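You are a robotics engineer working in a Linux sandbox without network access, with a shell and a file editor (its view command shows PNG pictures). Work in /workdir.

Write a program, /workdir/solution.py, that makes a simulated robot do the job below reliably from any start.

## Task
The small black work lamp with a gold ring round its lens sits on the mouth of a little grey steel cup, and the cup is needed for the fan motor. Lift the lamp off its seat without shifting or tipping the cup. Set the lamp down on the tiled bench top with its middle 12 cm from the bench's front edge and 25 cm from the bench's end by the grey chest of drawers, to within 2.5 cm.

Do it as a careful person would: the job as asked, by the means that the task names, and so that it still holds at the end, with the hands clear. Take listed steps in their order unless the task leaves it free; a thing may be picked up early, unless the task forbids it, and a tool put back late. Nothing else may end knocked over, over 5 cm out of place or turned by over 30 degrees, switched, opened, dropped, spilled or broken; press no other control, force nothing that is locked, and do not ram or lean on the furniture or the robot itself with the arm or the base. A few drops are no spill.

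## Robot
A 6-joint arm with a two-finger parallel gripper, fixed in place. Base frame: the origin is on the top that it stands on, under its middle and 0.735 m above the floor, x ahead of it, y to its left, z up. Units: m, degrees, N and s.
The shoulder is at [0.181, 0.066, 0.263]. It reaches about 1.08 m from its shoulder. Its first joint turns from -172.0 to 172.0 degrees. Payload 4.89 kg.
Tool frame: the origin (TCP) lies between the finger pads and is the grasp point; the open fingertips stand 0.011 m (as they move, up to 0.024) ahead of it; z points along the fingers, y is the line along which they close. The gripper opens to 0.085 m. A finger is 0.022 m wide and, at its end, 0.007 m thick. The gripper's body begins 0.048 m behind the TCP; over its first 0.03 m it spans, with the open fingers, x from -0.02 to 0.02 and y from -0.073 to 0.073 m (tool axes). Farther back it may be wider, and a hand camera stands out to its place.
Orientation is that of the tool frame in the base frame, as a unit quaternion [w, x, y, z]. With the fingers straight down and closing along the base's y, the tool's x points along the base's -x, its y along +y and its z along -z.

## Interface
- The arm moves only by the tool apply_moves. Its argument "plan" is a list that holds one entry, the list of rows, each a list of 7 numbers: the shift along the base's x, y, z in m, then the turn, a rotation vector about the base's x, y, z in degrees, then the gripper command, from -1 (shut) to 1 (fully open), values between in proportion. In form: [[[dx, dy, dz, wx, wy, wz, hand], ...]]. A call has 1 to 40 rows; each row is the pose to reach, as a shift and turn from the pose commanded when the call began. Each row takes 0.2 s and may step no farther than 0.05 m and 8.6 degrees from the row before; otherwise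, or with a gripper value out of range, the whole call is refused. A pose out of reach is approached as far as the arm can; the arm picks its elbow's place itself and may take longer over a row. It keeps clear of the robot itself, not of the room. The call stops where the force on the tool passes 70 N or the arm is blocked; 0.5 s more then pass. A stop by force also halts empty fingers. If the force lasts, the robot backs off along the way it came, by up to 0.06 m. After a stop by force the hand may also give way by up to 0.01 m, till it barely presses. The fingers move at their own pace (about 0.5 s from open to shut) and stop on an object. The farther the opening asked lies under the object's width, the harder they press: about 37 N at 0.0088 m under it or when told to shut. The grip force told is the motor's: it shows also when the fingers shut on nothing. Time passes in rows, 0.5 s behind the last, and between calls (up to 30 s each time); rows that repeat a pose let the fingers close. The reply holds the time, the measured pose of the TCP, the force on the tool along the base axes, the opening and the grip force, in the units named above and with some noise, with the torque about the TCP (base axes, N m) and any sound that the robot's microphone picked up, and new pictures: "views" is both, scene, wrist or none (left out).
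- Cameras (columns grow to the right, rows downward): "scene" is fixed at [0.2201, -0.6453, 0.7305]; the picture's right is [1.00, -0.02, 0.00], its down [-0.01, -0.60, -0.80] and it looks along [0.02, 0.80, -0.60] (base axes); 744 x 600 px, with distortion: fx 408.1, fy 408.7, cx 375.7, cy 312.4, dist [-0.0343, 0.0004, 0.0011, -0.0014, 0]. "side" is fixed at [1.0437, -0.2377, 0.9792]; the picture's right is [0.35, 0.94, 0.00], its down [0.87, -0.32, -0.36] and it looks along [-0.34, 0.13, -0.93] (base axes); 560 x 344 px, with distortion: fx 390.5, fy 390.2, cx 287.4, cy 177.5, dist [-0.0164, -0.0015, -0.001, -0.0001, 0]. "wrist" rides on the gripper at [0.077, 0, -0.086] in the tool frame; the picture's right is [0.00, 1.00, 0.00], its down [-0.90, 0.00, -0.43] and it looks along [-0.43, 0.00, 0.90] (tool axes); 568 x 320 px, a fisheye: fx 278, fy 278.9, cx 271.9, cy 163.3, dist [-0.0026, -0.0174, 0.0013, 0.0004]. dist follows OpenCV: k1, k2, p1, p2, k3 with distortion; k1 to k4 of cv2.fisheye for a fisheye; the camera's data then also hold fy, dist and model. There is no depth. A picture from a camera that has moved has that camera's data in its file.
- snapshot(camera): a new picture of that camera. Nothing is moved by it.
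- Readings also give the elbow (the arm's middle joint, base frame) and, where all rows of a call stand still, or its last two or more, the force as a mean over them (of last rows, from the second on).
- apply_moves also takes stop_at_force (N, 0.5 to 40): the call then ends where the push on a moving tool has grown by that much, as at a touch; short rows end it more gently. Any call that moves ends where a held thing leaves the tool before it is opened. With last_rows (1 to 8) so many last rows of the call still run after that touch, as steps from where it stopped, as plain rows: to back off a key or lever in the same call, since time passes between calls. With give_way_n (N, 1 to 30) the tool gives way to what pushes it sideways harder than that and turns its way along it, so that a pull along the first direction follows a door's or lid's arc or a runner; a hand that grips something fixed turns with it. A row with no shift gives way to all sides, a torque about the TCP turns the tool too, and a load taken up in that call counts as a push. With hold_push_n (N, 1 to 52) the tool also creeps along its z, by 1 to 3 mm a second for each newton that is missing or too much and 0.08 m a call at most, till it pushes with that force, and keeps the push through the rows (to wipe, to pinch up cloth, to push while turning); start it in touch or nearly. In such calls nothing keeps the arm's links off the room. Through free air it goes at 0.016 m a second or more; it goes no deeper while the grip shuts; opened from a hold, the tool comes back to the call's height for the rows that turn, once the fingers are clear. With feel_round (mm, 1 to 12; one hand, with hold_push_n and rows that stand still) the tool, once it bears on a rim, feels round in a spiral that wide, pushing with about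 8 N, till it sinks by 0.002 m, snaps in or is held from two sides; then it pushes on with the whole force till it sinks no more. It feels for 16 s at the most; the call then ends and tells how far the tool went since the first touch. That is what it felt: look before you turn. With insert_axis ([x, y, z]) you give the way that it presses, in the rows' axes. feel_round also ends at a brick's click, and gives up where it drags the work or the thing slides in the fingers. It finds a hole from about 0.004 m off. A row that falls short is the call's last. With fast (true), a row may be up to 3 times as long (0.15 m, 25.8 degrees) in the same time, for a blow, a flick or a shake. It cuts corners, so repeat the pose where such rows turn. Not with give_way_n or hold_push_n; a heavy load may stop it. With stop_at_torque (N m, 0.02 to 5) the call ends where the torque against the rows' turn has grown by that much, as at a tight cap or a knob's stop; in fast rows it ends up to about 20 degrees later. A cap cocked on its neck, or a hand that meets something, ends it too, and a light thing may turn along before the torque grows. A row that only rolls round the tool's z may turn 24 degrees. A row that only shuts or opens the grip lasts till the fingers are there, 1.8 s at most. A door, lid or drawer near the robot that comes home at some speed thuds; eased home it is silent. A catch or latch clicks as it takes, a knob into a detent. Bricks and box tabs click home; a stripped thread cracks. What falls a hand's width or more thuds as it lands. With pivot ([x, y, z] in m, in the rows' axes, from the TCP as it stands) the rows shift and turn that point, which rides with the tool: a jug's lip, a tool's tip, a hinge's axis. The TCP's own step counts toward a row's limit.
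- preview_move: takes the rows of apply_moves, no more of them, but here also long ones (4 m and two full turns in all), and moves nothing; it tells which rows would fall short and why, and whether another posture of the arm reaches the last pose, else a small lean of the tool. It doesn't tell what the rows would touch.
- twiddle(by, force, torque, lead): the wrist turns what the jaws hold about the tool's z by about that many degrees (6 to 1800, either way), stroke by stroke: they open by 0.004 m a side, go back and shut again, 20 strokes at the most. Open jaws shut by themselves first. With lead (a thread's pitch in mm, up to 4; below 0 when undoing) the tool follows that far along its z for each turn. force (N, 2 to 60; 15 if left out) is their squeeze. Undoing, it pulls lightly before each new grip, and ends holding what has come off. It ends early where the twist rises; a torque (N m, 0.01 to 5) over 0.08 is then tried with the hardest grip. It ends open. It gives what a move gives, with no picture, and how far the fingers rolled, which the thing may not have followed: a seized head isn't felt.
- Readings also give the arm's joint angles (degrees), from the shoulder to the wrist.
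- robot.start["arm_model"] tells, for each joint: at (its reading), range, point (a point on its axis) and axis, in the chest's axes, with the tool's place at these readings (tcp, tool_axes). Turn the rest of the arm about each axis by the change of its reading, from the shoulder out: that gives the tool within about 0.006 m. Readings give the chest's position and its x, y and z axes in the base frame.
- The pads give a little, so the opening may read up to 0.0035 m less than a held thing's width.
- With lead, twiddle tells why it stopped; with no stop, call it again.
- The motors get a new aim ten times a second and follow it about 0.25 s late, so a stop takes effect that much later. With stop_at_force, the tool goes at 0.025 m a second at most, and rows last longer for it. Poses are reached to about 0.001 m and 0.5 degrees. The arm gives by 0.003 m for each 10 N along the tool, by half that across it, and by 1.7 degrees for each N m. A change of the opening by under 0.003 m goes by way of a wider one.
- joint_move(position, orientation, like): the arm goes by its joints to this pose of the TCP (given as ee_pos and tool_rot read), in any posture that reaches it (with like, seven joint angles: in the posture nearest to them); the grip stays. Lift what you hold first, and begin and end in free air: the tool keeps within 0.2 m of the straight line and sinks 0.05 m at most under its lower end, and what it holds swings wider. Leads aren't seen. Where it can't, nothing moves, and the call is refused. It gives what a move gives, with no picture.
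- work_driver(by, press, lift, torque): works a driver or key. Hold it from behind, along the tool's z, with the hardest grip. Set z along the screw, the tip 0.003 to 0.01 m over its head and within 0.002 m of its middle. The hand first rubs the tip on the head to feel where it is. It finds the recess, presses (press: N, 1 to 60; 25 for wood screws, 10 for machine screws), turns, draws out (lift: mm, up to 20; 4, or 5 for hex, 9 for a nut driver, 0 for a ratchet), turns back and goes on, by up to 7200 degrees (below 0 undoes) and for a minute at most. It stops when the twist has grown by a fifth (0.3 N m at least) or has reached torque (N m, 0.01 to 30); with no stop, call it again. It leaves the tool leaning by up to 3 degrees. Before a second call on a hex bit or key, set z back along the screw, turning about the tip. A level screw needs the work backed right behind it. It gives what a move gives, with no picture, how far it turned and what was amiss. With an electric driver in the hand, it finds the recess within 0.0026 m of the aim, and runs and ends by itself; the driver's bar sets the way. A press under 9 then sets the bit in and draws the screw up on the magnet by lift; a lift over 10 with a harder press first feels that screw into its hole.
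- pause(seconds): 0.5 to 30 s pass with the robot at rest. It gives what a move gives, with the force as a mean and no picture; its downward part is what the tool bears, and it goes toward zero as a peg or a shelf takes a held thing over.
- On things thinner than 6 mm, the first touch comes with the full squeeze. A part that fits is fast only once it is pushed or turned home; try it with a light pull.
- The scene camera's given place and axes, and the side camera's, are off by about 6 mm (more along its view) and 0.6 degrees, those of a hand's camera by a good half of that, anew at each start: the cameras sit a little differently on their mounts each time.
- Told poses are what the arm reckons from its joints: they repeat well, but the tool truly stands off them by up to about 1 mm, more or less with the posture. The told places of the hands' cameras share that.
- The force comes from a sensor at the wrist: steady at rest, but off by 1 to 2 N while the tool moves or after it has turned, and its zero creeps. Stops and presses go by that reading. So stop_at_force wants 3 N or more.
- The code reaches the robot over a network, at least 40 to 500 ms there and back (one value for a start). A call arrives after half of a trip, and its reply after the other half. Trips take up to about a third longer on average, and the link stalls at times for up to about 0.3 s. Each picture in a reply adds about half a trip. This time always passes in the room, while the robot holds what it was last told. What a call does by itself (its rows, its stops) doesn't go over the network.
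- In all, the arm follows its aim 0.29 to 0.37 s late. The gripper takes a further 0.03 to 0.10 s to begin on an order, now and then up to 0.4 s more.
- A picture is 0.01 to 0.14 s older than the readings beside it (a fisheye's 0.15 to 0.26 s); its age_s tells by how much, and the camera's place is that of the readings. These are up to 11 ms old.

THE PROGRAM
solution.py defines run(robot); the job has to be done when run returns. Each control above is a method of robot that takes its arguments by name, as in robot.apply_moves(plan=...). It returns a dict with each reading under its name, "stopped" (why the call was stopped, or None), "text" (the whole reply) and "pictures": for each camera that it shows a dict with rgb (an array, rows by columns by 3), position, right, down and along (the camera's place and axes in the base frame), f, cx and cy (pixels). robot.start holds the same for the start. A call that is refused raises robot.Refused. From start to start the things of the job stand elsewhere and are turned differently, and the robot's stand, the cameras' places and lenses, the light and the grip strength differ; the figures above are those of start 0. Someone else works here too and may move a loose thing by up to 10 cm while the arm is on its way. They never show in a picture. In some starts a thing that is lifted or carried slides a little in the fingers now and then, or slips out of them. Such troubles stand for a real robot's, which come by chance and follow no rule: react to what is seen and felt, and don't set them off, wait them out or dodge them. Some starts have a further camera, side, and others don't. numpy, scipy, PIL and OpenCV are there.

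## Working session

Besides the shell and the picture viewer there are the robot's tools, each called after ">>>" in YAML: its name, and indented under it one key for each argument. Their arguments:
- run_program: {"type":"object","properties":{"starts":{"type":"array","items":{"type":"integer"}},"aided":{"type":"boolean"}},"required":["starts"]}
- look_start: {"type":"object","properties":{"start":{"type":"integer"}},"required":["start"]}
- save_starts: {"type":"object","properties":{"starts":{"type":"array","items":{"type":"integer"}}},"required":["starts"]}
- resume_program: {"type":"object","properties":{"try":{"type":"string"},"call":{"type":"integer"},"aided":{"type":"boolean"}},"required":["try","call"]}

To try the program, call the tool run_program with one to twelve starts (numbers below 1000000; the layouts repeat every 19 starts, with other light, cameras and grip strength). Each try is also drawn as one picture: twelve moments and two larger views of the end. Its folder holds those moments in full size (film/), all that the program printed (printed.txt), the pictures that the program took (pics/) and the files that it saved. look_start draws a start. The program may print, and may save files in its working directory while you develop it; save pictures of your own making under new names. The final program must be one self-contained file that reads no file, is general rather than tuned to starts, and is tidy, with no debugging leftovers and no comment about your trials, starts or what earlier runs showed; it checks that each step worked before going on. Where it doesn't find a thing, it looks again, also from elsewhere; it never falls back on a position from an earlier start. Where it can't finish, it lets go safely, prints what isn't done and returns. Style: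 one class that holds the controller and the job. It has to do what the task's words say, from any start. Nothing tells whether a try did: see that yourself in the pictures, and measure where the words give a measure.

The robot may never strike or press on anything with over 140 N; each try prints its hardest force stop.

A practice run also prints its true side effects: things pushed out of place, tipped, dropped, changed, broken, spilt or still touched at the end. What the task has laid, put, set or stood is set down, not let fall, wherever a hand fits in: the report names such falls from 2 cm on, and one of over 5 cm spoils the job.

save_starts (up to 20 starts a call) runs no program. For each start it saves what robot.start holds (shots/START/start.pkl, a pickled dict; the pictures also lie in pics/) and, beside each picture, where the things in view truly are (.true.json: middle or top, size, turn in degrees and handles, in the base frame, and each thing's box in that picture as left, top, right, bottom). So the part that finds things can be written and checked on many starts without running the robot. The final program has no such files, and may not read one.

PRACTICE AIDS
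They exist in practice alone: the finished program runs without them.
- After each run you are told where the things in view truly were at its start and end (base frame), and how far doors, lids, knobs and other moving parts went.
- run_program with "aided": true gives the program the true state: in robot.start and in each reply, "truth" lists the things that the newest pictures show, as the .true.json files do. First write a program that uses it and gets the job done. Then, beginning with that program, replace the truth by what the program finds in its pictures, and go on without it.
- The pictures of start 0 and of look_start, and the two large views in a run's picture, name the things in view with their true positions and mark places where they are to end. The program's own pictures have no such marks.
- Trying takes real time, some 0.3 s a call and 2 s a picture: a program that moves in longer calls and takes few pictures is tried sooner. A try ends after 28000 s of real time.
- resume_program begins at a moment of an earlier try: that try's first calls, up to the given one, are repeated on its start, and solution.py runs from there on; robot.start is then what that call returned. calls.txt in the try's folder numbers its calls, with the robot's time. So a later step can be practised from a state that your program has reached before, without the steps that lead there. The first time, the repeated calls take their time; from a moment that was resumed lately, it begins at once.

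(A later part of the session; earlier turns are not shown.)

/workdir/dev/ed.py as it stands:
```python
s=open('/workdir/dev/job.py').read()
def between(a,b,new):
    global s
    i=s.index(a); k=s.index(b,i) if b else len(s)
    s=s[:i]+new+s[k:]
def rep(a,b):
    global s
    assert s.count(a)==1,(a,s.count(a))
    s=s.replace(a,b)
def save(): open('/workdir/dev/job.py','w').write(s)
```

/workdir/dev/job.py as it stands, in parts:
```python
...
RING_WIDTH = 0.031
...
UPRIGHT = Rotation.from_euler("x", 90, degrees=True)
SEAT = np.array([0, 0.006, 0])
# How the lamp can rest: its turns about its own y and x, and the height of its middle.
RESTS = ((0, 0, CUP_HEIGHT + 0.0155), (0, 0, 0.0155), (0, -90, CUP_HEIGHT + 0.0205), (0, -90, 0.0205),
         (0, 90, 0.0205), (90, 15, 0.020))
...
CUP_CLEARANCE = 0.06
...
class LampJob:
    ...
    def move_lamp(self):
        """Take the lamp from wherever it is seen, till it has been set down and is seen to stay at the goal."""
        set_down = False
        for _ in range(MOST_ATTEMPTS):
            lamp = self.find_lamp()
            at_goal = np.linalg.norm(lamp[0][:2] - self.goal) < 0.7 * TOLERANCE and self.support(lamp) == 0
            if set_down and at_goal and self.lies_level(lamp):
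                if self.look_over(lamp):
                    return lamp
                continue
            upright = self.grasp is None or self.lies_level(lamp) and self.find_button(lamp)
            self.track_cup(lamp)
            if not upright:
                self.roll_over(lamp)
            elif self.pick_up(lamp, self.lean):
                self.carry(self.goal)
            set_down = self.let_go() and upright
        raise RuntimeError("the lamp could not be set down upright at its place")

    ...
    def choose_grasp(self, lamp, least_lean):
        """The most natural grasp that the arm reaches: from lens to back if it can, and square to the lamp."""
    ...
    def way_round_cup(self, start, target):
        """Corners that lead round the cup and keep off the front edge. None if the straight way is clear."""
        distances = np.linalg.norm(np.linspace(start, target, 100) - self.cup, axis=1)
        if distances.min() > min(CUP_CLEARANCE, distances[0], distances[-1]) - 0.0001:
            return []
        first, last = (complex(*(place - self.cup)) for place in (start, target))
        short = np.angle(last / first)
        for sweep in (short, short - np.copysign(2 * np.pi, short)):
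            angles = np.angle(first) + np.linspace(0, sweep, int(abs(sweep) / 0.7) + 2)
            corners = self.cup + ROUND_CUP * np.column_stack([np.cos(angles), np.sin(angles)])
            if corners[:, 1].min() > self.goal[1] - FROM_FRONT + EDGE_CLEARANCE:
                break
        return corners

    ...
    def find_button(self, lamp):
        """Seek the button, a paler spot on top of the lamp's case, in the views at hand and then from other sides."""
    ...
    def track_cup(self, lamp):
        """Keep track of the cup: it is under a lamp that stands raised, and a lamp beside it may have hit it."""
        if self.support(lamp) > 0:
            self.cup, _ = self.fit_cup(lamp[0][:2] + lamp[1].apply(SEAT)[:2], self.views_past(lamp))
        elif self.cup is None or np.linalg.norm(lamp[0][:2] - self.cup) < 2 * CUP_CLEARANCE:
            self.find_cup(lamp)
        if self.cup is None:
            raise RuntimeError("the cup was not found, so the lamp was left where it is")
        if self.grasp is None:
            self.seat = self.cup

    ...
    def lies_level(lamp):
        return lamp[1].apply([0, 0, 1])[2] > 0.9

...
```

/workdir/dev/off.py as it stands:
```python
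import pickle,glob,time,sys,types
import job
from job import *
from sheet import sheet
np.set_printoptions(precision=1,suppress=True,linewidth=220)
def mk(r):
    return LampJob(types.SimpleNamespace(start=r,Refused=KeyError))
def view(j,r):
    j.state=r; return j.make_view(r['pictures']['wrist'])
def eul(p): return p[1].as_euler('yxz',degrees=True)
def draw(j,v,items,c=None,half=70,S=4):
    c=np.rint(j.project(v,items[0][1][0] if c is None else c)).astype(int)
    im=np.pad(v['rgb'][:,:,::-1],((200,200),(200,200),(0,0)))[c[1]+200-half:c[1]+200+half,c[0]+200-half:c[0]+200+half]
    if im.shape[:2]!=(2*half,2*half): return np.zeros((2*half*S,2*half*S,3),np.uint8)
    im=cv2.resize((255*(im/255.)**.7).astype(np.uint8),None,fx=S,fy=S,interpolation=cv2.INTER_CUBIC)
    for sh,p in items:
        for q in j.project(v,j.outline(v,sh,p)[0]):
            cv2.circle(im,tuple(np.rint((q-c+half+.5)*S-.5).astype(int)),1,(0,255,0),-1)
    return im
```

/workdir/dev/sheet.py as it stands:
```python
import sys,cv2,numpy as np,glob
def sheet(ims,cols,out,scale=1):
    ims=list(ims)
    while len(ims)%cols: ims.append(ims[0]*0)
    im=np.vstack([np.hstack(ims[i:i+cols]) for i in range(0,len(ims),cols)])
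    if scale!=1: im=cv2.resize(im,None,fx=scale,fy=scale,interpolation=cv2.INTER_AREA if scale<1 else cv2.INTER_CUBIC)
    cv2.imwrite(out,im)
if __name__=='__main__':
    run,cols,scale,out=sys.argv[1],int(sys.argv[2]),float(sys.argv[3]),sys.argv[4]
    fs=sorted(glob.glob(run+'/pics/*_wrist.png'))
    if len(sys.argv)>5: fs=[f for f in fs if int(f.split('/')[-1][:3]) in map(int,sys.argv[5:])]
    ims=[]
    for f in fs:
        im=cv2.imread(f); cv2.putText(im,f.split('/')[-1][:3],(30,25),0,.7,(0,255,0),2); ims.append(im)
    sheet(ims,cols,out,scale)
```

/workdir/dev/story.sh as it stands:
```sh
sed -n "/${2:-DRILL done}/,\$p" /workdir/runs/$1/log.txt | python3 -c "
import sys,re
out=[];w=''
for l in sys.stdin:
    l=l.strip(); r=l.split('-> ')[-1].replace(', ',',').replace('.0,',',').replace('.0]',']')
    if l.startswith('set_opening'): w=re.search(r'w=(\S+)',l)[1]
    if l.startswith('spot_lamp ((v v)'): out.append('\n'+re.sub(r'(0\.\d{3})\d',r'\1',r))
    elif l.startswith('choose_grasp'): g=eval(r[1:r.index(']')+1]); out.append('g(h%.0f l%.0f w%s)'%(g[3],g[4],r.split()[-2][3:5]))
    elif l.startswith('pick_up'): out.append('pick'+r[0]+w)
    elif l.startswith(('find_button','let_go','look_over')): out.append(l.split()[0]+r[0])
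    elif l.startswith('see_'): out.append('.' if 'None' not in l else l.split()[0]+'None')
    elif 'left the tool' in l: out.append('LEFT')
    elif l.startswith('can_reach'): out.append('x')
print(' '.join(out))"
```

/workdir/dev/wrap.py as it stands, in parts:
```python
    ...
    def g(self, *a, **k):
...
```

```bash
cd /workdir/dev && for s in 3 14 37 100 101; do echo "== $s"; bash story.sh 021_start$s; done; grep fit_cup ../runs/021_start101/log.txt | cut -c1-100
```

```text
== 3

([0.729,-0.036,0.018] R[90,19,-84]) (0.706 0.681) g(h96 l36 w41) . . pickT0.041 . . . . . let_goT 
([0.797,0.05,0.017] R[86,19,-84]) (0.651 0.728) g(h96 l50 w41) . . pickT0.0413 let_goT 
([0.798,0.048,0.013] R[1,1,-87]) (0.739 0.825) find_buttonT g(h93 l36 w41) . . pickT0.041 x . . . . . let_goT 
([1.0911,-0.011,0.012] R[-1,1,-156]) (0.677 0.818) look_overT let_goF
== 14

([0.731,-0.021,0.018] R[87,18,-65]) (0.724 0.733) g(h115 l36 w41) . . pickT0.0477 . let_goT 
([0.729,-0.018,0.017] R[88,18,-66]) (0.746 0.715) g(h114 l36 w41) . . pickT0.0477 . let_goT 
([0.728,-0.015,0.019] R[88,18,-68]) (0.734 0.714) g(h112 l36 w41) . . pickT0.0466 . . let_goT 
([0.764,0.019,0.017] R[88,19,-72]) (0.703 0.775) g(h108 l36 w41) . . pickT0.0474 . . let_goT 
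([0.800,0.051,0.017] R[88,18,-72]) (0.676 0.674) g(h108 l50 w41) . . pickT0.0477 let_goT 
None 
None 
([0.738,0.060,0.007] R[0,1,-77]) (0.654 0.808) find_buttonT g(h103 l36 w41) . . pickT0.0411 x . . let_goT 
([0.836,0.035,0.013] R[-0,1,-156]) (0.761 0.803) find_buttonT g(h24 l36 w41) . . pickT0.0411 . . let_goT 
([0.920,0.020,0.013] R[0,2,-159]) (0.809 0.808) find_buttonT g(h21 l36 w41) . . pickT0.0411 . . . let_goT 
([1.0895,-0.011,0.012] R[-2,1,-159]) (0.709 0.808) look_overT let_goF
== 37

([0.945,0.025,0.014] R[-1,1,-57]) (0.680 0.766) find_buttonF x x x g(h33 l36 w50) . . pickT0.0508 . . . . . . . . let_goT 
([0.642,0.050,0.014] R[0,-1,-57]) (0.751 0.805) find_buttonF g(h123 l50 w41) . . pickT0.0412 let_goF 
([0.645,0.052,0.014] R[0,-0,-55]) (0.763 0.811) find_buttonF g(h125 l50 w41) . . pickT0.0412 let_goT 
([0.644,0.042,0.018] R[88,18,-45]) (0.711 0.708) g(h135 l50 w41) . . pickT0.0407 let_goT 
([0.645,0.042,0.014] R[0,1,-50]) (0.684 0.825) find_buttonT g(h130 l36 w41) . . pickT0.0407 x . . let_goT 
([0.731,0.048,0.013] R[-2,2,-155]) (0.708 0.851) find_buttonT g(h25 l36 w41) . . pickT0.0407 . . . . . . . . let_goT 
([1.0916,-0.012,0.013] R[-0,2,-155]) (0.684 0.810) look_overT let_goF
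== 100

([0.872,-0.010,0.019] R[85,18,-30]) (0.781 0.720) x x x g(h58 l36 w31) . . pickT0.031 . . . . . . . . . let_goT 
([0.638,0.048,0.019] R[88,18,-27]) (0.727 0.717) g(h153 l50 w41) . . pickT0.041 let_goT 
([0.638,0.050,0.013] R[0,1,-32]) (0.770 0.842) find_buttonT g(h148 l36 w41) . . pickT0.0407 x . . . let_goT 
([0.747,0.019,0.014] R[-1,3,-158]) (0.782 0.822) find_buttonT g(h22 l36 w41) . . pickT0.0407 . . . . . . . . . . let_goT 
([1.0912,-0.009,0.013] R[-2,2,-159]) (0.761 0.787) look_overT let_goF
== 101

([1.02,-0.023,0.021] R[86,18,-36]) (0.750 0.733) x x x g(h53 l36 w31) . . pickT0.0308 see_in_handNone let_goT 
([1.0207,-0.024,0.021] R[86,18,-35]) (0.720 0.712) x x x g(h54 l36 w31) . see_againNone pickF0.0416 let_goF 
([1.0206,-0.023,0.021] R[87,18,-34]) (0.681 0.751) x x x g(h55 l36 w31) . . pickT0.0308 . let_goT 
([1.0224,-0.024,0.020] R[87,18,-31]) (0.714 0.722) x x x g(h58 l36 w31) . . pickT0.0308 . let_goT 
([1.0234,-0.024,0.021] R[85,18,-30]) (0.719 0.705) x x x g(h59 l36 w31) . . pickT0.0308 . let_goT 
([1.0242,-0.024,0.021] R[84,18,-29]) (0.714 0.688) x x x g(h59 l36 w31) . . pickT0.0308 . let_goT 
([1.0255,-0.024,0.020] R[85,18,-27]) (0.685 0.699) x x x g(h62 l36 w31) . . pickT0.0308 . . let_goT 
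([1.0345,-0.030,0.019] R[89,19,-29]) (0.757 0.744) x x x g(h61 l36 w31) . . pickT0.0308 . let_goT 
([1.0355,-0.030,0.019] R[88,19,-28]) (0.731 0.731) x x x g(h62 l36 w31) . . pickT0.0308 . let_goT 
([1.0365,-0.030,0.018] R[89,19,-26]) (0.743 0.736) x x x g(h64 l36 w31) . . pickT0.0308 . let_goT 
([1.0372,-0.030,0.019] R[89,19,-25]) (0.749 0.732) x x x x x g(h65 l42 w31) . . pickT0.0308 . . . . . . . . . let_goT 
([0.640,0.050,0.019] R[88,19,-23]) (0.726 0.719) g(h157 l50 w41) . . pickT0.0489 let_goT 
([0.654,0.047,0.013] R[-2,2,-19]) (0.753 0.857) find_buttonT g(h161 l36 w41) . . pickT0.0407 x . . . . . . . . . . let_goT 
([1.0929,-0.009,0.014] R[-0,2,-156]) (0.673 0.819) look_overT let_goF
fit_cup ([0.9778, 0.0004] (v v)) -> ([0.9783, 0.0012] True) (0.8306 0.9500)
fit_cup ([0.978, 0.005] (v v)) -> ([0.9793, 0.0051] True) (0.9960 0.8685)
fit_cup ([0.976, 0.007] (v v)) -> ([0.9778, 0.0073] True) (0.9830 0.8989)
fit_cup ([0.976, 0.007] (v v)) -> ([0.9779, 0.0075] True) (0.9702 0.8809)
fit_cup ([0.976, 0.006] (v v)) -> ([0.9757, 0.0072] True) (0.9988 0.8814)
fit_cup ([0.976, 0.007] (v v)) -> ([0.9777, 0.0079] True) (0.9888 0.8976)
fit_cup ([0.976, 0.008] (v v)) -> ([0.9774, 0.0083] True) (0.9762 0.8815)
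fit_cup ([0.976, 0.007] (v v)) -> ([0.9756, 0.0075] True) (0.9938 0.8810)
fit_cup ([0.976, 0.008] (v v)) -> ([0.9773, 0.0084] True) (0.9770 0.8397)
fit_cup ([0.976, 0.008] (v v)) -> ([0.9752, 0.008] True) (0.9831 0.8405)
fit_cup ([0.976, 0.008] (v v)) -> ([0.9768, 0.0083] True) (0.9749 0.8432)
fit_cup ([0.976, 0.008] (v v)) -> ([0.977, 0.0084] True) (0.9724 0.8626)
fit_cup ([0.9783, 0.0012] (v)) -> ([0.9756, 0.0077] True) (0.9419)
fit_cup ([0.976, 0.008] (v v)) -> ([0.9765, 0.0078] True) (0.9839 0.9978)
```

```bash
cd /workdir/dev && python3 - <<'EOF'
from off import *
j=mk({}); j.can_reach=lambda p:True; j.cup=np.array([.7,0.]); j.lean=36
for *t,h in RESTS:
    for yaw in (0,100):
        print(t,h,yaw,(lambda g:(g.pose*[1000,1000,1000,1,1],g.width,round(g.opening,3)))(j.choose_grasp((np.array([.9,0,h]),Rotation.from_euler('yxz',[*t,yaw],degrees=True)),36)))
import re
s=open('job.py').read()
print([n for n in set(re.findall(r'\b[A-Z][A-Z_]{2,}\b',s)) if len(re.findall(r'\b'+n+r'\b',s))<2 and 'cv2.'+n not in s])
print([n for n in re.findall(r'def (\w+)',s) if len(re.findall(r'\b'+n+r'\b',s))<2])
print([(i+1,len(l)) for i,l in enumerate(s.split('\n')) if len(l)>120], s.count('\n'))
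EOF
python3 -m pyflakes job.py 2>&1 | head; sed -n '/def choose_grasp/,/def way_to/p' job.py
```

```text
[0, 0] 0.0375 0 (array([894.9,   0. ,  50.3,   0. ,  36. ]), 0.041, 0.065)
[0, 0] 0.0375 100 (array([900.9,  -5. ,  50.3, 100. ,  36. ]), 0.041, 0.065)
[0, 0] 0.0155 0 (array([894.9,   0. ,  28.3,   0. ,  36. ]), 0.041, 0.065)
[0, 0] 0.0155 100 (array([900.9,  -5. ,  28.3, 100. ,  36. ]), 0.041, 0.065)
[0, -90] 0.042499999999999996 0 (array([900.,  -0.,  59.,  90.,  36.]), 0.031, 0.055)
[0, -90] 0.042499999999999996 100 (array([900.,  -0.,  59.,  10.,  36.]), 0.031, 0.055)
[0, -90] 0.0205 0 (array([900.,  -0.,  37.,  90.,  36.]), 0.031, 0.055)
[0, -90] 0.0205 100 (array([900.,  -0.,  37.,  10.,  36.]), 0.031, 0.055)
[0, 90] 0.0205 0 (array([900. ,   0. ,  34.5,  90. ,  36. ]), 0.05, 0.074)
[0, 90] 0.0205 100 (array([900. ,   0. ,  34.5,  10. ,  36. ]), 0.05, 0.074)
[90, 15] 0.02 0 (array([896.7,   0. ,  28.3,   0. ,  36. ]), 0.041, 0.065)
[90, 15] 0.02 100 (array([900.6,  -3.3,  28.3, 100. ,  36. ]), 0.041, 0.065)
[]
['__init__']
[] 815
python3.13: No module named pyflakes
    def choose_grasp(self, lamp, least_lean):
        """The most natural grasp that the arm reaches: from lens to back if it can, and square to the lamp."""
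        middle, rotation = lamp
        case, ring = middle + rotation.apply([CASE_MIDDLE, RING.mean(0)])
        sideways, backward, upward = rotation.as_matrix().T
        holds = [(middle, backward, LAMP_LENGTH), (case, sideways, LAMP_WIDTH)]
        if backward[2] < -0.9:
            holds = [(ring, sideways, RING_WIDTH), (ring, upward, RING_WIDTH)]
        elif abs(sideways[2]) > 0.8:
            holds[1] = (ring, upward, RING_WIDTH)
        options = []
        for (rank, (spot, axis, width)), side, skew in itertools.product(enumerate(holds), (-90, 90), SKEWS):
            heading = (np.degrees(np.arctan2(axis[1], axis[0])) + side + skew - LEAST_HEADING) % 360 + LEAST_HEADING
            if abs(axis[2]) < 0.4:
                options.append((3 * rank + abs(heading) / 60 + abs(skew) / 3, spot, width, heading))
        for _, spot, width, heading in sorted(options, key=lambda option: option[0]):
            grasps = list(self.clear_grasps(spot, width, heading, least_lean, self.support(lamp)))
            if grasps and self.can_reach(grasps[-1].pose):
                return next((grasp for grasp in grasps[:-1] if self.can_reach(grasp.pose)), grasps[-1])
        raise RuntimeError("the fingers cannot get at the lamp to set it down at its place")

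    def clear_grasps(self, spot, width, heading, least_lean, support):
        """Grasps round a spot with the fingers clear of the support and the cup. The last reaches farthest."""
        ahead, across = Rotation.from_euler("z", heading, degrees=True).as_matrix()[:2, :2].T
        for lean, shift in STRETCHES:
            lean = max(lean, least_lean)
            height = max(support + TIP_CLEARANCE + self.tip_depth(lean), spot[2])
            place = spot[:2] + (shift - 0.4 * (height - spot[2])) * ahead
            to_cup = np.abs((self.cup - place) @ np.transpose([ahead, across]))
            for gap in FINGER_GAPS:
                from_finger = np.abs(to_cup - [0, (width + FINGER_THICKNESS + gap) / 2])
                room = np.linalg.norm(np.maximum(from_finger - [FINGERTIP, (FINGER_THICKNESS + gap) / 2], 0))
                if room > CUP_RADIUS or height - self.tip_depth(lean) > CUP_HEIGHT:
                    yield Grasp(np.array([*place, height, heading, lean]), width, width + 2 * gap)
                    break

    @staticmethod
    def tip_depth(lean):
        """How far the leaning fingers reach below the TCP."""
        return FINGERTIP * np.cos(np.radians(lean)) + FINGER_HALF_WIDTH * abs(np.sin(np.radians(lean)))

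    def pick_up(self, lamp, least_lean):
        """Grip the lamp if it still stands as it was seen. Tell whether it is gripped."""
        grasp = self.choose_grasp(lamp, least_lean)
        self.travel(grasp.pose + HOVER * UP)
        self.set_opening(grasp.opening)
        if self.see_again(lamp) is None or not self.move(grasp.pose, 0.005, stop_at_force=TOUCH_FORCE + 2):
            return False
        seen = self.see_again(lamp)
        if seen is None:
            return False
        self.move(grasp.pose + [*(seen[0] - lamp[0])[:2], 0, 0, 0])
        self.grasp = grasp
        self.set_opening(grasp.width - SQUEEZE)
        self.held = self.to_hand(seen)
        return self.gripping()

    def gripping(self):
        return -0.005 < self.state["gripper_width"] - self.grasp.width < 0.008

    def roll_over(self, lamp):
        """One step in righting a lamp that has fallen over: bring it to a free place, or roll it there by a side."""
        place = max(ROLLING_PLACES, key=lambda place: np.linalg.norm(place - self.cup))
        if np.linalg.norm(lamp[0][:2] - place) > LAMP_LENGTH:
            if self.pick_up(lamp, self.lean):
                self.carry(place)
        elif self.pick_up(lamp, ROLLING_LEANS[0]):
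            raised = self.hand_pose() + LAMP_WIDTH / 2 * UP
            if self.move(raised, 0.004) and self.gripping():
                self.move(np.array([*raised[:4], ROLLING_LEANS[1]]))

    def carry(self, goal):
        """Lift the lamp and bring it over a goal, with a look after each leg. End early if it slides."""
        gripped_at, lamp, final_heading = self.held[0], self.held_lamp(), self.heading_at(goal)
        way = self.way_to(goal, lamp)
        for leg, (place, height) in enumerate(way, 1):
            hand = self.hand_pose()
            if leg == len(way) or leg > 1 and np.linalg.norm(lamp[0][:2] - self.cup) > CUP_CLEARANCE:
                hand[3] = final_heading
            rise = height - self.underside(lamp)
            pose = hand + [*(place - lamp[0][:2]), rise, 0, 0]
            guard = {"stop_at_force": TOUCH_FORCE} if rise < -MOST_SLIDE else {}
            arrived = self.move(pose, 0.004 if abs(rise) > MOST_SLIDE else 0.02, **guard)
            lamp = self.see_in_hand() if self.gripping() else None
            if not arrived or lamp is None or np.linalg.norm(self.held[0] - gripped_at) > MOST_SLIDE:
                return

    def way_to(self, goal, lamp):
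```

```bash
cd /workdir/dev && python3 - <<'EOF'
from ed import *
rep('''SEAT = np.array([0, 0.006, 0])
''','''# The lamp's point of balance, under which the cup is sought.
BALANCE = np.array([0, 0.006, 0])
''')
rep('lamp[1].apply(SEAT)','lamp[1].apply(BALANCE)')
rep('''        if backward[2] < -0.9:
            holds = [(ring, sideways, RING_WIDTH), (ring, upward, RING_WIDTH)]
        elif abs(sideways[2]) > 0.8:
''','''        lens_up, on_end = backward[2] < -0.9, abs(sideways[2]) > 0.8
        if lens_up:
            holds = [(ring, sideways, RING_WIDTH), (ring, upward, RING_WIDTH)]
        elif on_end:
''')
rep('upright = self.grasp is None or self.lies_level(lamp) and self.find_button(lamp)','upright = self.grasp is None or (self.lies_level(lamp) and self.find_button(lamp))')
rep('if leg == len(way) or leg > 1 and np.linalg.norm(lamp[0][:2] - self.cup) > CUP_CLEARANCE:','if leg == len(way) or (leg > 1 and np.linalg.norm(lamp[0][:2] - self.cup) > CUP_CLEARANCE):')
rep('keep off the front edge. None if the straight way is clear.','keep off the front edge, unless the straight way is clear.')
save()
EOF
cp job.py ../solution.py; awk 'length>120' job.py; grep -nE 'open\(|imwrite|truth|pickle|trial|start [0-9]' ../solution.py; python3 -c "
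import sys; sys.path.insert(0,'/workdir'); import solution; print('ok')"; md5sum ../solution.py
```

```text
ok
d326c51ef384928de2d3cc8d681a52c3  ../solution.py
```

>>> run_program:
  starts: [1000,1001,1002,1003,1004,1005,1006,1007,1008,1009]

```text
start 1000: the program ran to its end; ended at 88 s after 59 calls; force stops 0; side effects: none; picture: runs/022_start1000/film.png
truly, at the start (base frame, m): small work lamp middle [1.023, -0.006, 0.038], turned 0.0 degrees; tiled bench top top [0.35, 0.0, 0.0], turned 0.0 degrees
truly, at the end (base frame, m): small work lamp middle [1.091, -0.01, 0.016], turned 0.0 degrees; tiled bench top top [0.35, 0.0, 0.0], turned 0.0 degrees; steel motor cap middle [1.023, 0.0, 0.011], turned 0.0 degrees; block battery middle [1.03, 0.209, 0.01], turned 170.0 degrees; block battery middle [1.09, 0.209, 0.01], turned -170.0 degrees; cartridge fuse middle [1.03, 0.298, 0.006], turned 0.0 degrees; fan cord middle [0.837, 0.273, 0.007]; cartridge fuse middle [1.091, 0.298, 0.006], turned 20.0 degrees; dusting brush middle [1.218, 0.239, 0.006], turned 80.0 degrees
truly, parts that move: power strip switch turns from -12 (shut) to 12 (open) degrees: 12 at the start, 12 to 12 on the way, 12 at the end; work lamp button slides from 0 (shut) to 2 (open) mm: -0 at the start, -0 to -0 on the way, -0 at the end
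The lamp is set down on the bench, 0 mm from its place.
The cup stands where it stood.

start 1001: the program ran to its end; ended at 77 s after 61 calls; force stops 0; side effects: none; picture: runs/022_start1001/film.png
truly, at the start (base frame, m): small work lamp middle [0.963, -0.006, 0.038], turned 0.0 degrees; tiled bench top top [0.35, 0.0, 0.0], turned 0.0 degrees; soldering gun plug middle [0.424, 0.168, 0.039], turned -9.0 degrees; power strip switch middle [0.43, 0.2, 0.03], turned to 12.0 degrees (shut -12.0, open 12.0); soldering gun cord middle [0.421, 0.229, 0.023]; power strip middle [0.437, 0.247, 0.014], turned -9.0 degrees; red multimeter probe middle [0.284, 0.32, 0.004], turned 160.0 degrees; red analogue probe middle [0.466, 0.381, 0.049], turned -71.0 degrees; steel wire middle [0.5, 0.397, 0.047], turned 0.0 degrees; black analogue probe middle [0.371, 0.403, 0.049], turned -148.0 degrees; steel cap middle [0.577, 0.341, 0.008], turned 0.0 degrees; red clip lead middle [0.222, 0.317, 0.015]; paper scrap middle [0.381, 0.416, 0.045], its own corners [[0.368, 0.381, 0.045], [0.411, 0.394, 0.045], [0.394, 0.452, 0.045], [0.351, 0.439, 0.045]], 100% lying open; red clip jaw middle [0.237, 0.369, 0.052], turned to -0.0 degrees (shut 0.0, open 28.0); thermostat middle [0.586, 0.39, 0.055], turned 35.0 degrees; crocodile clip middle [0.238, 0.37, 0.047], turned 50.0 degrees
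truly, at the end (base frame, m): small work lamp middle [1.092, -0.01, 0.016], turned 0.0 degrees; tiled bench top top [0.35, 0.0, 0.0], turned 0.0 degrees; steel motor cap middle [0.963, 0.0, 0.011], turned 0.0 degrees; work lamp button middle [1.107, 0.003, 0.029], slid to -0.0 (shut 0.0, open 0.002); block battery middle [1.03, 0.209, 0.01], turned 170.0 degrees; block battery middle [1.09, 0.209, 0.01], turned -170.0 degrees; fan cord middle [0.837, 0.273, 0.007]; cartridge fuse middle [1.03, 0.298, 0.006], turned 0.0 degrees; cartridge fuse middle [1.091, 0.298, 0.006], turned 20.0 degrees; dusting brush middle [1.218, 0.239, 0.006], turned 80.0 degrees
truly, parts that move: power strip switch turns from -12 (shut) to 12 (open) degrees: 12 at the start, 12 to 12 on the way, 12 at the end; red clip jaw turns from 0 (shut) to 28 (open) degrees: -0 at the start, -0 to -0 on the way, -0 at the end; work lamp button slides from 0 (shut) to 2 (open) mm: -0 at the start, -0 to -0 on the way, -0 at the end
The lamp is set down on the bench, 1 mm from its place.
The cup stands where it stood.

start 1002: the program ran to its end; ended at 93 s after 67 calls; force stops 0; side effects: none; picture: runs/022_start1002/film.png
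truly, at the start (base frame, m): small work lamp middle [0.679, -0.006, 0.038], turned 0.0 degrees; tiled bench top top [0.35, 0.0, 0.0], turned 0.0 degrees; steel motor cap middle [0.679, 0.0, 0.011], turned 0.0 degrees; soldering gun plug middle [0.424, 0.168, 0.039], turned -9.0 degrees; power strip switch middle [0.43, 0.2, 0.03], turned to 12.0 degrees (shut -12.0, open 12.0); soldering gun cord middle [0.421, 0.229, 0.023]; power strip middle [0.437, 0.247, 0.014], turned -9.0 degrees
truly, at the end (base frame, m): small work lamp middle [1.089, -0.011, 0.016], turned 0.0 degrees; tiled bench top top [0.35, 0.0, 0.0], turned 0.0 degrees; steel motor cap middle [0.679, 0.0, 0.011], turned 0.0 degrees; fan cord middle [0.837, 0.273, 0.007]; work lamp button middle [1.104, 0.002, 0.029], slid to -0.0 (shut 0.0, open 0.002); block battery middle [1.03, 0.209, 0.01], turned 170.0 degrees; block battery middle [1.09, 0.209, 0.01], turned -170.0 degrees; cartridge fuse middle [1.03, 0.298, 0.006], turned 0.0 degrees; fan plug middle [0.655, 0.372, 0.034], turned -10.0 degrees
truly, parts that move: power strip switch turns from -12 (shut) to 12 (open) degrees: 12 at the start, 12 to 12 on the way, 12 at the end; work lamp button slides from 0 (shut) to 2 (open) mm: -0 at the start, -0 to -0 on the way, -0 at the end
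The lamp is set down on the bench, 0 mm from its place.
The cup stands where it stood.

start 1003: the program ran to its end; ended at 77 s after 61 calls; force stops 0; side effects: none; picture: runs/022_start1003/film.png
truly, at the start (base frame, m): small work lamp middle [0.959, -0.006, 0.038], turned 0.0 degrees; tiled bench top top [0.3, 0.0, 0.0], turned 0.0 degrees
truly, at the end (base frame, m): small work lamp middle [1.038, -0.009, 0.016], turned 0.0 degrees; tiled bench top top [0.3, 0.0, 0.0], turned 0.0 degrees; steel motor cap middle [0.959, 0.0, 0.011], turned 0.0 degrees; work lamp button middle [1.053, 0.005, 0.029], slid to -0.0 (shut 0.0, open 0.002); block battery middle [0.98, 0.209, 0.01], turned 170.0 degrees; block battery middle [1.04, 0.209, 0.01], turned -170.0 degrees; fan cord middle [0.787, 0.273, 0.007]; cartridge fuse middle [0.98, 0.298, 0.006], turned 0.0 degrees; cartridge fuse middle [1.041, 0.298, 0.006], turned 20.0 degrees; dusting brush middle [1.168, 0.239, 0.006], turned 80.0 degrees
truly, parts that move: power strip switch turns from -12 (shut) to 12 (open) degrees: 12 at the start, 12 to 12 on the way, 12 at the end; work lamp button slides from 0 (shut) to 2 (open) mm: -0 at the start, -0 to -0 on the way, -0 at the end
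The lamp is set down on the bench, 1 mm from its place.
The cup stands where it stood.

start 1004: the program ran to its end; ended at 70 s after 63 calls; force stops 0; side effects: none; picture: runs/022_start1004/film.png
truly, at the start (base frame, m): small work lamp middle [0.87, -0.049, 0.038], turned 0.0 degrees; tiled bench top top [0.35, 0.0, 0.0], turned 0.0 degrees; soldering gun plug middle [0.424, 0.168, 0.039], turned -9.0 degrees; power strip switch middle [0.43, 0.2, 0.03], turned to 12.0 degrees (shut -12.0, open 12.0); soldering gun cord middle [0.421, 0.229, 0.023]; steel motor cap middle [0.87, -0.043, 0.011], turned 0.0 degrees
truly, at the end (base frame, m): small work lamp middle [1.089, -0.01, 0.016], turned 0.0 degrees; tiled bench top top [0.35, 0.0, 0.0], turned 0.0 degrees; steel motor cap middle [0.87, -0.043, 0.011], turned 0.0 degrees; work lamp button middle [1.104, 0.004, 0.029], slid to -0.0 (shut 0.0, open 0.002); block battery middle [1.03, 0.209, 0.01], turned 170.0 degrees; block battery middle [1.09, 0.209, 0.01], turned -170.0 degrees; fan cord middle [0.837, 0.273, 0.007]; cartridge fuse middle [1.03, 0.298, 0.006], turned 0.0 degrees; cartridge fuse middle [1.091, 0.298, 0.006], turned 20.0 degrees
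truly, parts that move: power strip switch turns from -12 (shut) to 12 (open) degrees: 12 at the start, 12 to 12 on the way, 12 at the end; work lamp button slides from 0 (shut) to 2 (open) mm: -0 at the start, -0 to -0 on the way, -0 at the end
The lamp is set down on the bench, 0 mm from its place.
The cup stands where it stood.

start 1005: the program ran to its end; ended at 74 s after 65 calls; force stops 0; side effects: none; picture: runs/022_start1005/film.png
truly, at the start (base frame, m): small work lamp middle [0.806, -0.006, 0.038], turned 0.0 degrees; tiled bench top top [0.35, 0.0, 0.0], turned 0.0 degrees; soldering gun plug middle [0.424, 0.168, 0.039], turned -9.0 degrees; power strip switch middle [0.43, 0.2, 0.03], turned to 12.0 degrees (shut -12.0, open 12.0); soldering gun cord middle [0.421, 0.229, 0.023]; steel motor cap middle [0.806, 0.0, 0.011], turned 0.0 degrees; power strip middle [0.437, 0.247, 0.014], turned -9.0 degrees; thermostat middle [0.586, 0.39, 0.055], turned 35.0 degrees; fan plug middle [0.655, 0.372, 0.034], turned -10.0 degrees; steel cap middle [0.577, 0.341, 0.008], turned 0.0 degrees; socket block middle [0.655, 0.372, 0.012], turned -10.0 degrees; fan cord middle [0.837, 0.273, 0.007]; steel wire middle [0.5, 0.397, 0.047], turned 0.0 degrees; red analogue probe middle [0.466, 0.381, 0.049], turned -71.0 degrees; brass fitting middle [0.547, 0.443, 0.063], turned 23.0 degrees; stout screwdriver middle [0.568, 0.488, 0.099], turned 50.0 degrees
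truly, at the end (base frame, m): small work lamp middle [1.09, -0.01, 0.016], turned -1.0 degrees; tiled bench top top [0.35, 0.0, 0.0], turned 0.0 degrees; steel motor cap middle [0.806, 0.0, 0.011], turned 0.0 degrees; work lamp button middle [1.105, 0.003, 0.029], slid to -0.0 (shut 0.0, open 0.002); block battery middle [1.03, 0.209, 0.01], turned 170.0 degrees; fan cord middle [0.837, 0.273, 0.007]; block battery middle [1.09, 0.209, 0.01], turned -170.0 degrees; cartridge fuse middle [1.03, 0.298, 0.006], turned 0.0 degrees; cartridge fuse middle [1.091, 0.298, 0.006], turned 20.0 degrees
truly, parts that move: power strip switch turns from -12 (shut) to 12 (open) degrees: 12 at the start, 12 to 12 on the way, 12 at the end; work lamp button slides from 0 (shut) to 2 (open) mm: -0 at the start, -0 to -0 on the way, -0 at the end
The lamp is set down on the bench, 1 mm from its place.
The cup stands where it stood.

start 1006: the program ran to its end; ended at 93 s after 63 calls; force stops 0; side effects: none; picture: runs/022_start1006/film.png
truly, at the start (base frame, m): small work lamp middle [0.87, 0.066, 0.038], turned 0.0 degrees; tiled bench top top [0.35, 0.0, 0.0], turned 0.0 degrees; soldering gun plug middle [0.424, 0.168, 0.039], turned -9.0 degrees; power strip switch middle [0.43, 0.2, 0.03], turned to 12.0 degrees (shut -12.0, open 12.0); soldering gun cord middle [0.421, 0.229, 0.023]; power strip middle [0.437, 0.247, 0.014], turned -9.0 degrees; red analogue probe middle [0.466, 0.381, 0.049], turned -71.0 degrees; red multimeter probe middle [0.284, 0.32, 0.004], turned 160.0 degrees; steel wire middle [0.5, 0.397, 0.047], turned 0.0 degrees; black analogue probe middle [0.371, 0.403, 0.049], turned -148.0 degrees; paper scrap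 middle [0.381, 0.416, 0.045], its own corners [[0.368, 0.381, 0.045], [0.411, 0.394, 0.045], [0.394, 0.452, 0.045], [0.351, 0.439, 0.045]], 100% lying open; white connector middle [0.35, 0.43, 0.051], turned 0.0 degrees; red clip jaw middle [0.237, 0.369, 0.052], turned to -0.0 degrees (shut 0.0, open 28.0); crocodile clip middle [0.238, 0.37, 0.047], turned 50.0 degrees; screw middle [0.495, 0.445, 0.062], turned -28.0 degrees; steel cap middle [0.577, 0.341, 0.008], turned 0.0 degrees
truly, at the end (base frame, m): small work lamp middle [1.09, -0.008, 0.016], turned 1.0 degrees; tiled bench top top [0.35, 0.0, 0.0], turned 0.0 degrees; steel motor cap middle [0.87, 0.072, 0.011], turned 0.0 degrees; work lamp button middle [1.105, 0.005, 0.029], slid to -0.0 (shut 0.0, open 0.002); block battery middle [1.03, 0.209, 0.01], turned 170.0 degrees; fan cord middle [0.837, 0.273, 0.007]; block battery middle [1.09, 0.209, 0.01], turned -170.0 degrees; cartridge fuse middle [1.03, 0.298, 0.006], turned 0.0 degrees; cartridge fuse middle [1.091, 0.298, 0.006], turned 20.0 degrees; dusting brush middle [1.218, 0.239, 0.006], turned 80.0 degrees
truly, parts that move: power strip switch turns from -12 (shut) to 12 (open) degrees: 12 at the start, 12 to 12 on the way, 12 at the end; red clip jaw turns from 0 (shut) to 28 (open) degrees: -0 at the start, -0 to -0 on the way, -0 at the end; work lamp button slides from 0 (shut) to 2 (open) mm: -0 at the start, -0 to -0 on the way, -0 at the end; fan dial turns from 90 (shut) to 180 (open) degrees: 90 at the start, 90 to 90 on the way, 90 at the end
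The lamp is set down on the bench, 0 mm from its place.
The cup stands where it stood.

start 1007: the program ran to its end; ended at 85 s after 65 calls; force stops 0; side effects: none; picture: runs/022_start1007/film.png
truly, at the start (base frame, m): small work lamp middle [0.763, -0.006, 0.038], turned 0.0 degrees; tiled bench top top [0.35, 0.0, 0.0], turned 0.0 degrees
truly, at the end (base frame, m): small work lamp middle [1.092, -0.01, 0.016], turned 2.0 degrees; tiled bench top top [0.35, 0.0, 0.0], turned 0.0 degrees; steel motor cap middle [0.763, 0.0, 0.011], turned 0.0 degrees; work lamp button middle [1.107, 0.004, 0.029], slid to -0.0 (shut 0.0, open 0.002); block battery middle [1.03, 0.209, 0.01], turned 170.0 degrees; fan cord middle [0.837, 0.273, 0.007]; block battery middle [1.09, 0.209, 0.01], turned -170.0 degrees; cartridge fuse middle [1.03, 0.298, 0.006], turned 0.0 degrees; cartridge fuse middle [1.091, 0.298, 0.006], turned 20.0 degrees
truly, parts that move: power strip switch turns from -12 (shut) to 12 (open) degrees: 12 at the start, 12 to 12 on the way, 12 at the end; work lamp button slides from 0 (shut) to 2 (open) mm: -0 at the start, -0 to -0 on the way, -0 at the end
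The lamp is set down on the bench, 1 mm from its place.
The cup stands where it stood.

start 1008: the program ran to its end; ended at 81 s after 67 calls; force stops 0; side effects: none; picture: runs/022_start1008/film.png
truly, at the start (base frame, m): small work lamp middle [0.976, -0.006, 0.038], turned 0.0 degrees; tiled bench top top [0.35, 0.0, 0.0], turned 0.0 degrees; steel wire middle [0.5, 0.397, 0.047], turned 0.0 degrees; red analogue probe middle [0.466, 0.381, 0.049], turned -71.0 degrees; thermostat middle [0.586, 0.39, 0.055], turned 35.0 degrees; stout screwdriver middle [0.568, 0.488, 0.099], turned 50.0 degrees; brass fitting middle [0.547, 0.443, 0.063], turned 23.0 degrees; small flat screwdriver middle [0.531, 0.493, 0.07], turned -5.0 degrees; power strip switch middle [0.43, 0.2, 0.03], turned to 12.0 degrees (shut -12.0, open 12.0); soldering gun trigger middle [0.397, 0.488, 0.1], slid to -0.0 (shut 0.0, open 0.004); soldering gun cord middle [0.421, 0.229, 0.023]; power strip middle [0.437, 0.247, 0.014], turned -9.0 degrees; black analogue probe middle [0.371, 0.403, 0.049], turned -148.0 degrees; screw middle [0.486, 0.474, 0.058], turned -90.0 degrees; soldering gun plug middle [0.424, 0.168, 0.039], turned -9.0 degrees; small flat screwdriver middle [0.532, 0.492, 0.056], turned 0.0 degrees
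truly, at the end (base frame, m): small work lamp middle [1.09, -0.009, 0.016], turned 0.0 degrees; tiled bench top top [0.35, 0.0, 0.0], turned 0.0 degrees; steel motor cap middle [0.976, 0.0, 0.011], turned 0.0 degrees; block battery middle [1.03, 0.209, 0.01], turned 170.0 degrees; block battery middle [1.09, 0.209, 0.01], turned -170.0 degrees; fan cord middle [0.837, 0.273, 0.007]; cartridge fuse middle [1.03, 0.298, 0.006], turned 0.0 degrees; cartridge fuse middle [1.091, 0.298, 0.006], turned 20.0 degrees; dusting brush middle [1.218, 0.239, 0.006], turned 80.0 degrees
truly, parts that move: power strip switch turns from -12 (shut) to 12 (open) degrees: 12 at the start, 12 to 12 on the way, 12 at the end; soldering gun trigger slides from 0 (shut) to 4 (open) mm: -0 at the start, -0 to -0 on the way, -0 at the end; work lamp button slides from 0 (shut) to 2 (open) mm: -0 at the start, -0 to -0 on the way, -0 at the end
The lamp is set down on the bench, 1 mm from its place.
The cup stands where it stood.

start 1009: the program ran to its end; ended at 74 s after 65 calls; force stops 0; side effects: none; picture: runs/022_start1009/film.png
truly, at the start (base frame, m): small work lamp middle [0.754, -0.006, 0.038], turned 0.0 degrees; tiled bench top top [0.3, 0.0, 0.0], turned 0.0 degrees; stout screwdriver middle [0.518, 0.488, 0.099], turned 50.0 degrees; thermostat middle [0.536, 0.39, 0.055], turned 35.0 degrees; brass fitting middle [0.497, 0.443, 0.063], turned 23.0 degrees; steel wire middle [0.45, 0.397, 0.047], turned 0.0 degrees; screw middle [0.445, 0.445, 0.062], turned -28.0 degrees; screw middle [0.454, 0.447, 0.058], turned -90.0 degrees; small flat screwdriver middle [0.481, 0.493, 0.07], turned -5.0 degrees; screw middle [0.438, 0.452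, 0.064], turned -130.0 degrees; screw middle [0.444, 0.447, 0.057], turned -91.0 degrees; red analogue probe middle [0.416, 0.381, 0.049], turned -71.0 degrees; screw middle [0.436, 0.449, 0.058], turned 89.0 degrees; screw middle [0.443, 0.464, 0.06], turned -59.0 degrees; small flat screwdriver middle [0.482, 0.492, 0.056], turned 0.0 degrees; small flat screwdriver middle [0.521, 0.492, 0.056], turned -1.0 degrees
truly, at the end (base frame, m): small work lamp middle [1.039, -0.009, 0.016], turned -1.0 degrees; tiled bench top top [0.3, 0.0, 0.0], turned 0.0 degrees; steel motor cap middle [0.754, 0.0, 0.011], turned 0.0 degrees; work lamp button middle [1.054, 0.004, 0.029], slid to -0.0 (shut 0.0, open 0.002); block battery middle [0.98, 0.209, 0.01], turned 170.0 degrees; fan cord middle [0.787, 0.273, 0.007]; block battery middle [1.04, 0.209, 0.01], turned -170.0 degrees; cartridge fuse middle [0.98, 0.298, 0.006], turned 0.0 degrees; cartridge fuse middle [1.041, 0.298, 0.006], turned 20.0 degrees
truly, parts that move: power strip switch turns from -12 (shut) to 12 (open) degrees: 12 at the start, 12 to 12 on the way, 12 at the end; work lamp button slides from 0 (shut) to 2 (open) mm: -0 at the start, -0 to -0 on the way, -0 at the end
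The lamp is set down on the bench, 1 mm from its place.
The cup stands where it stood.
```

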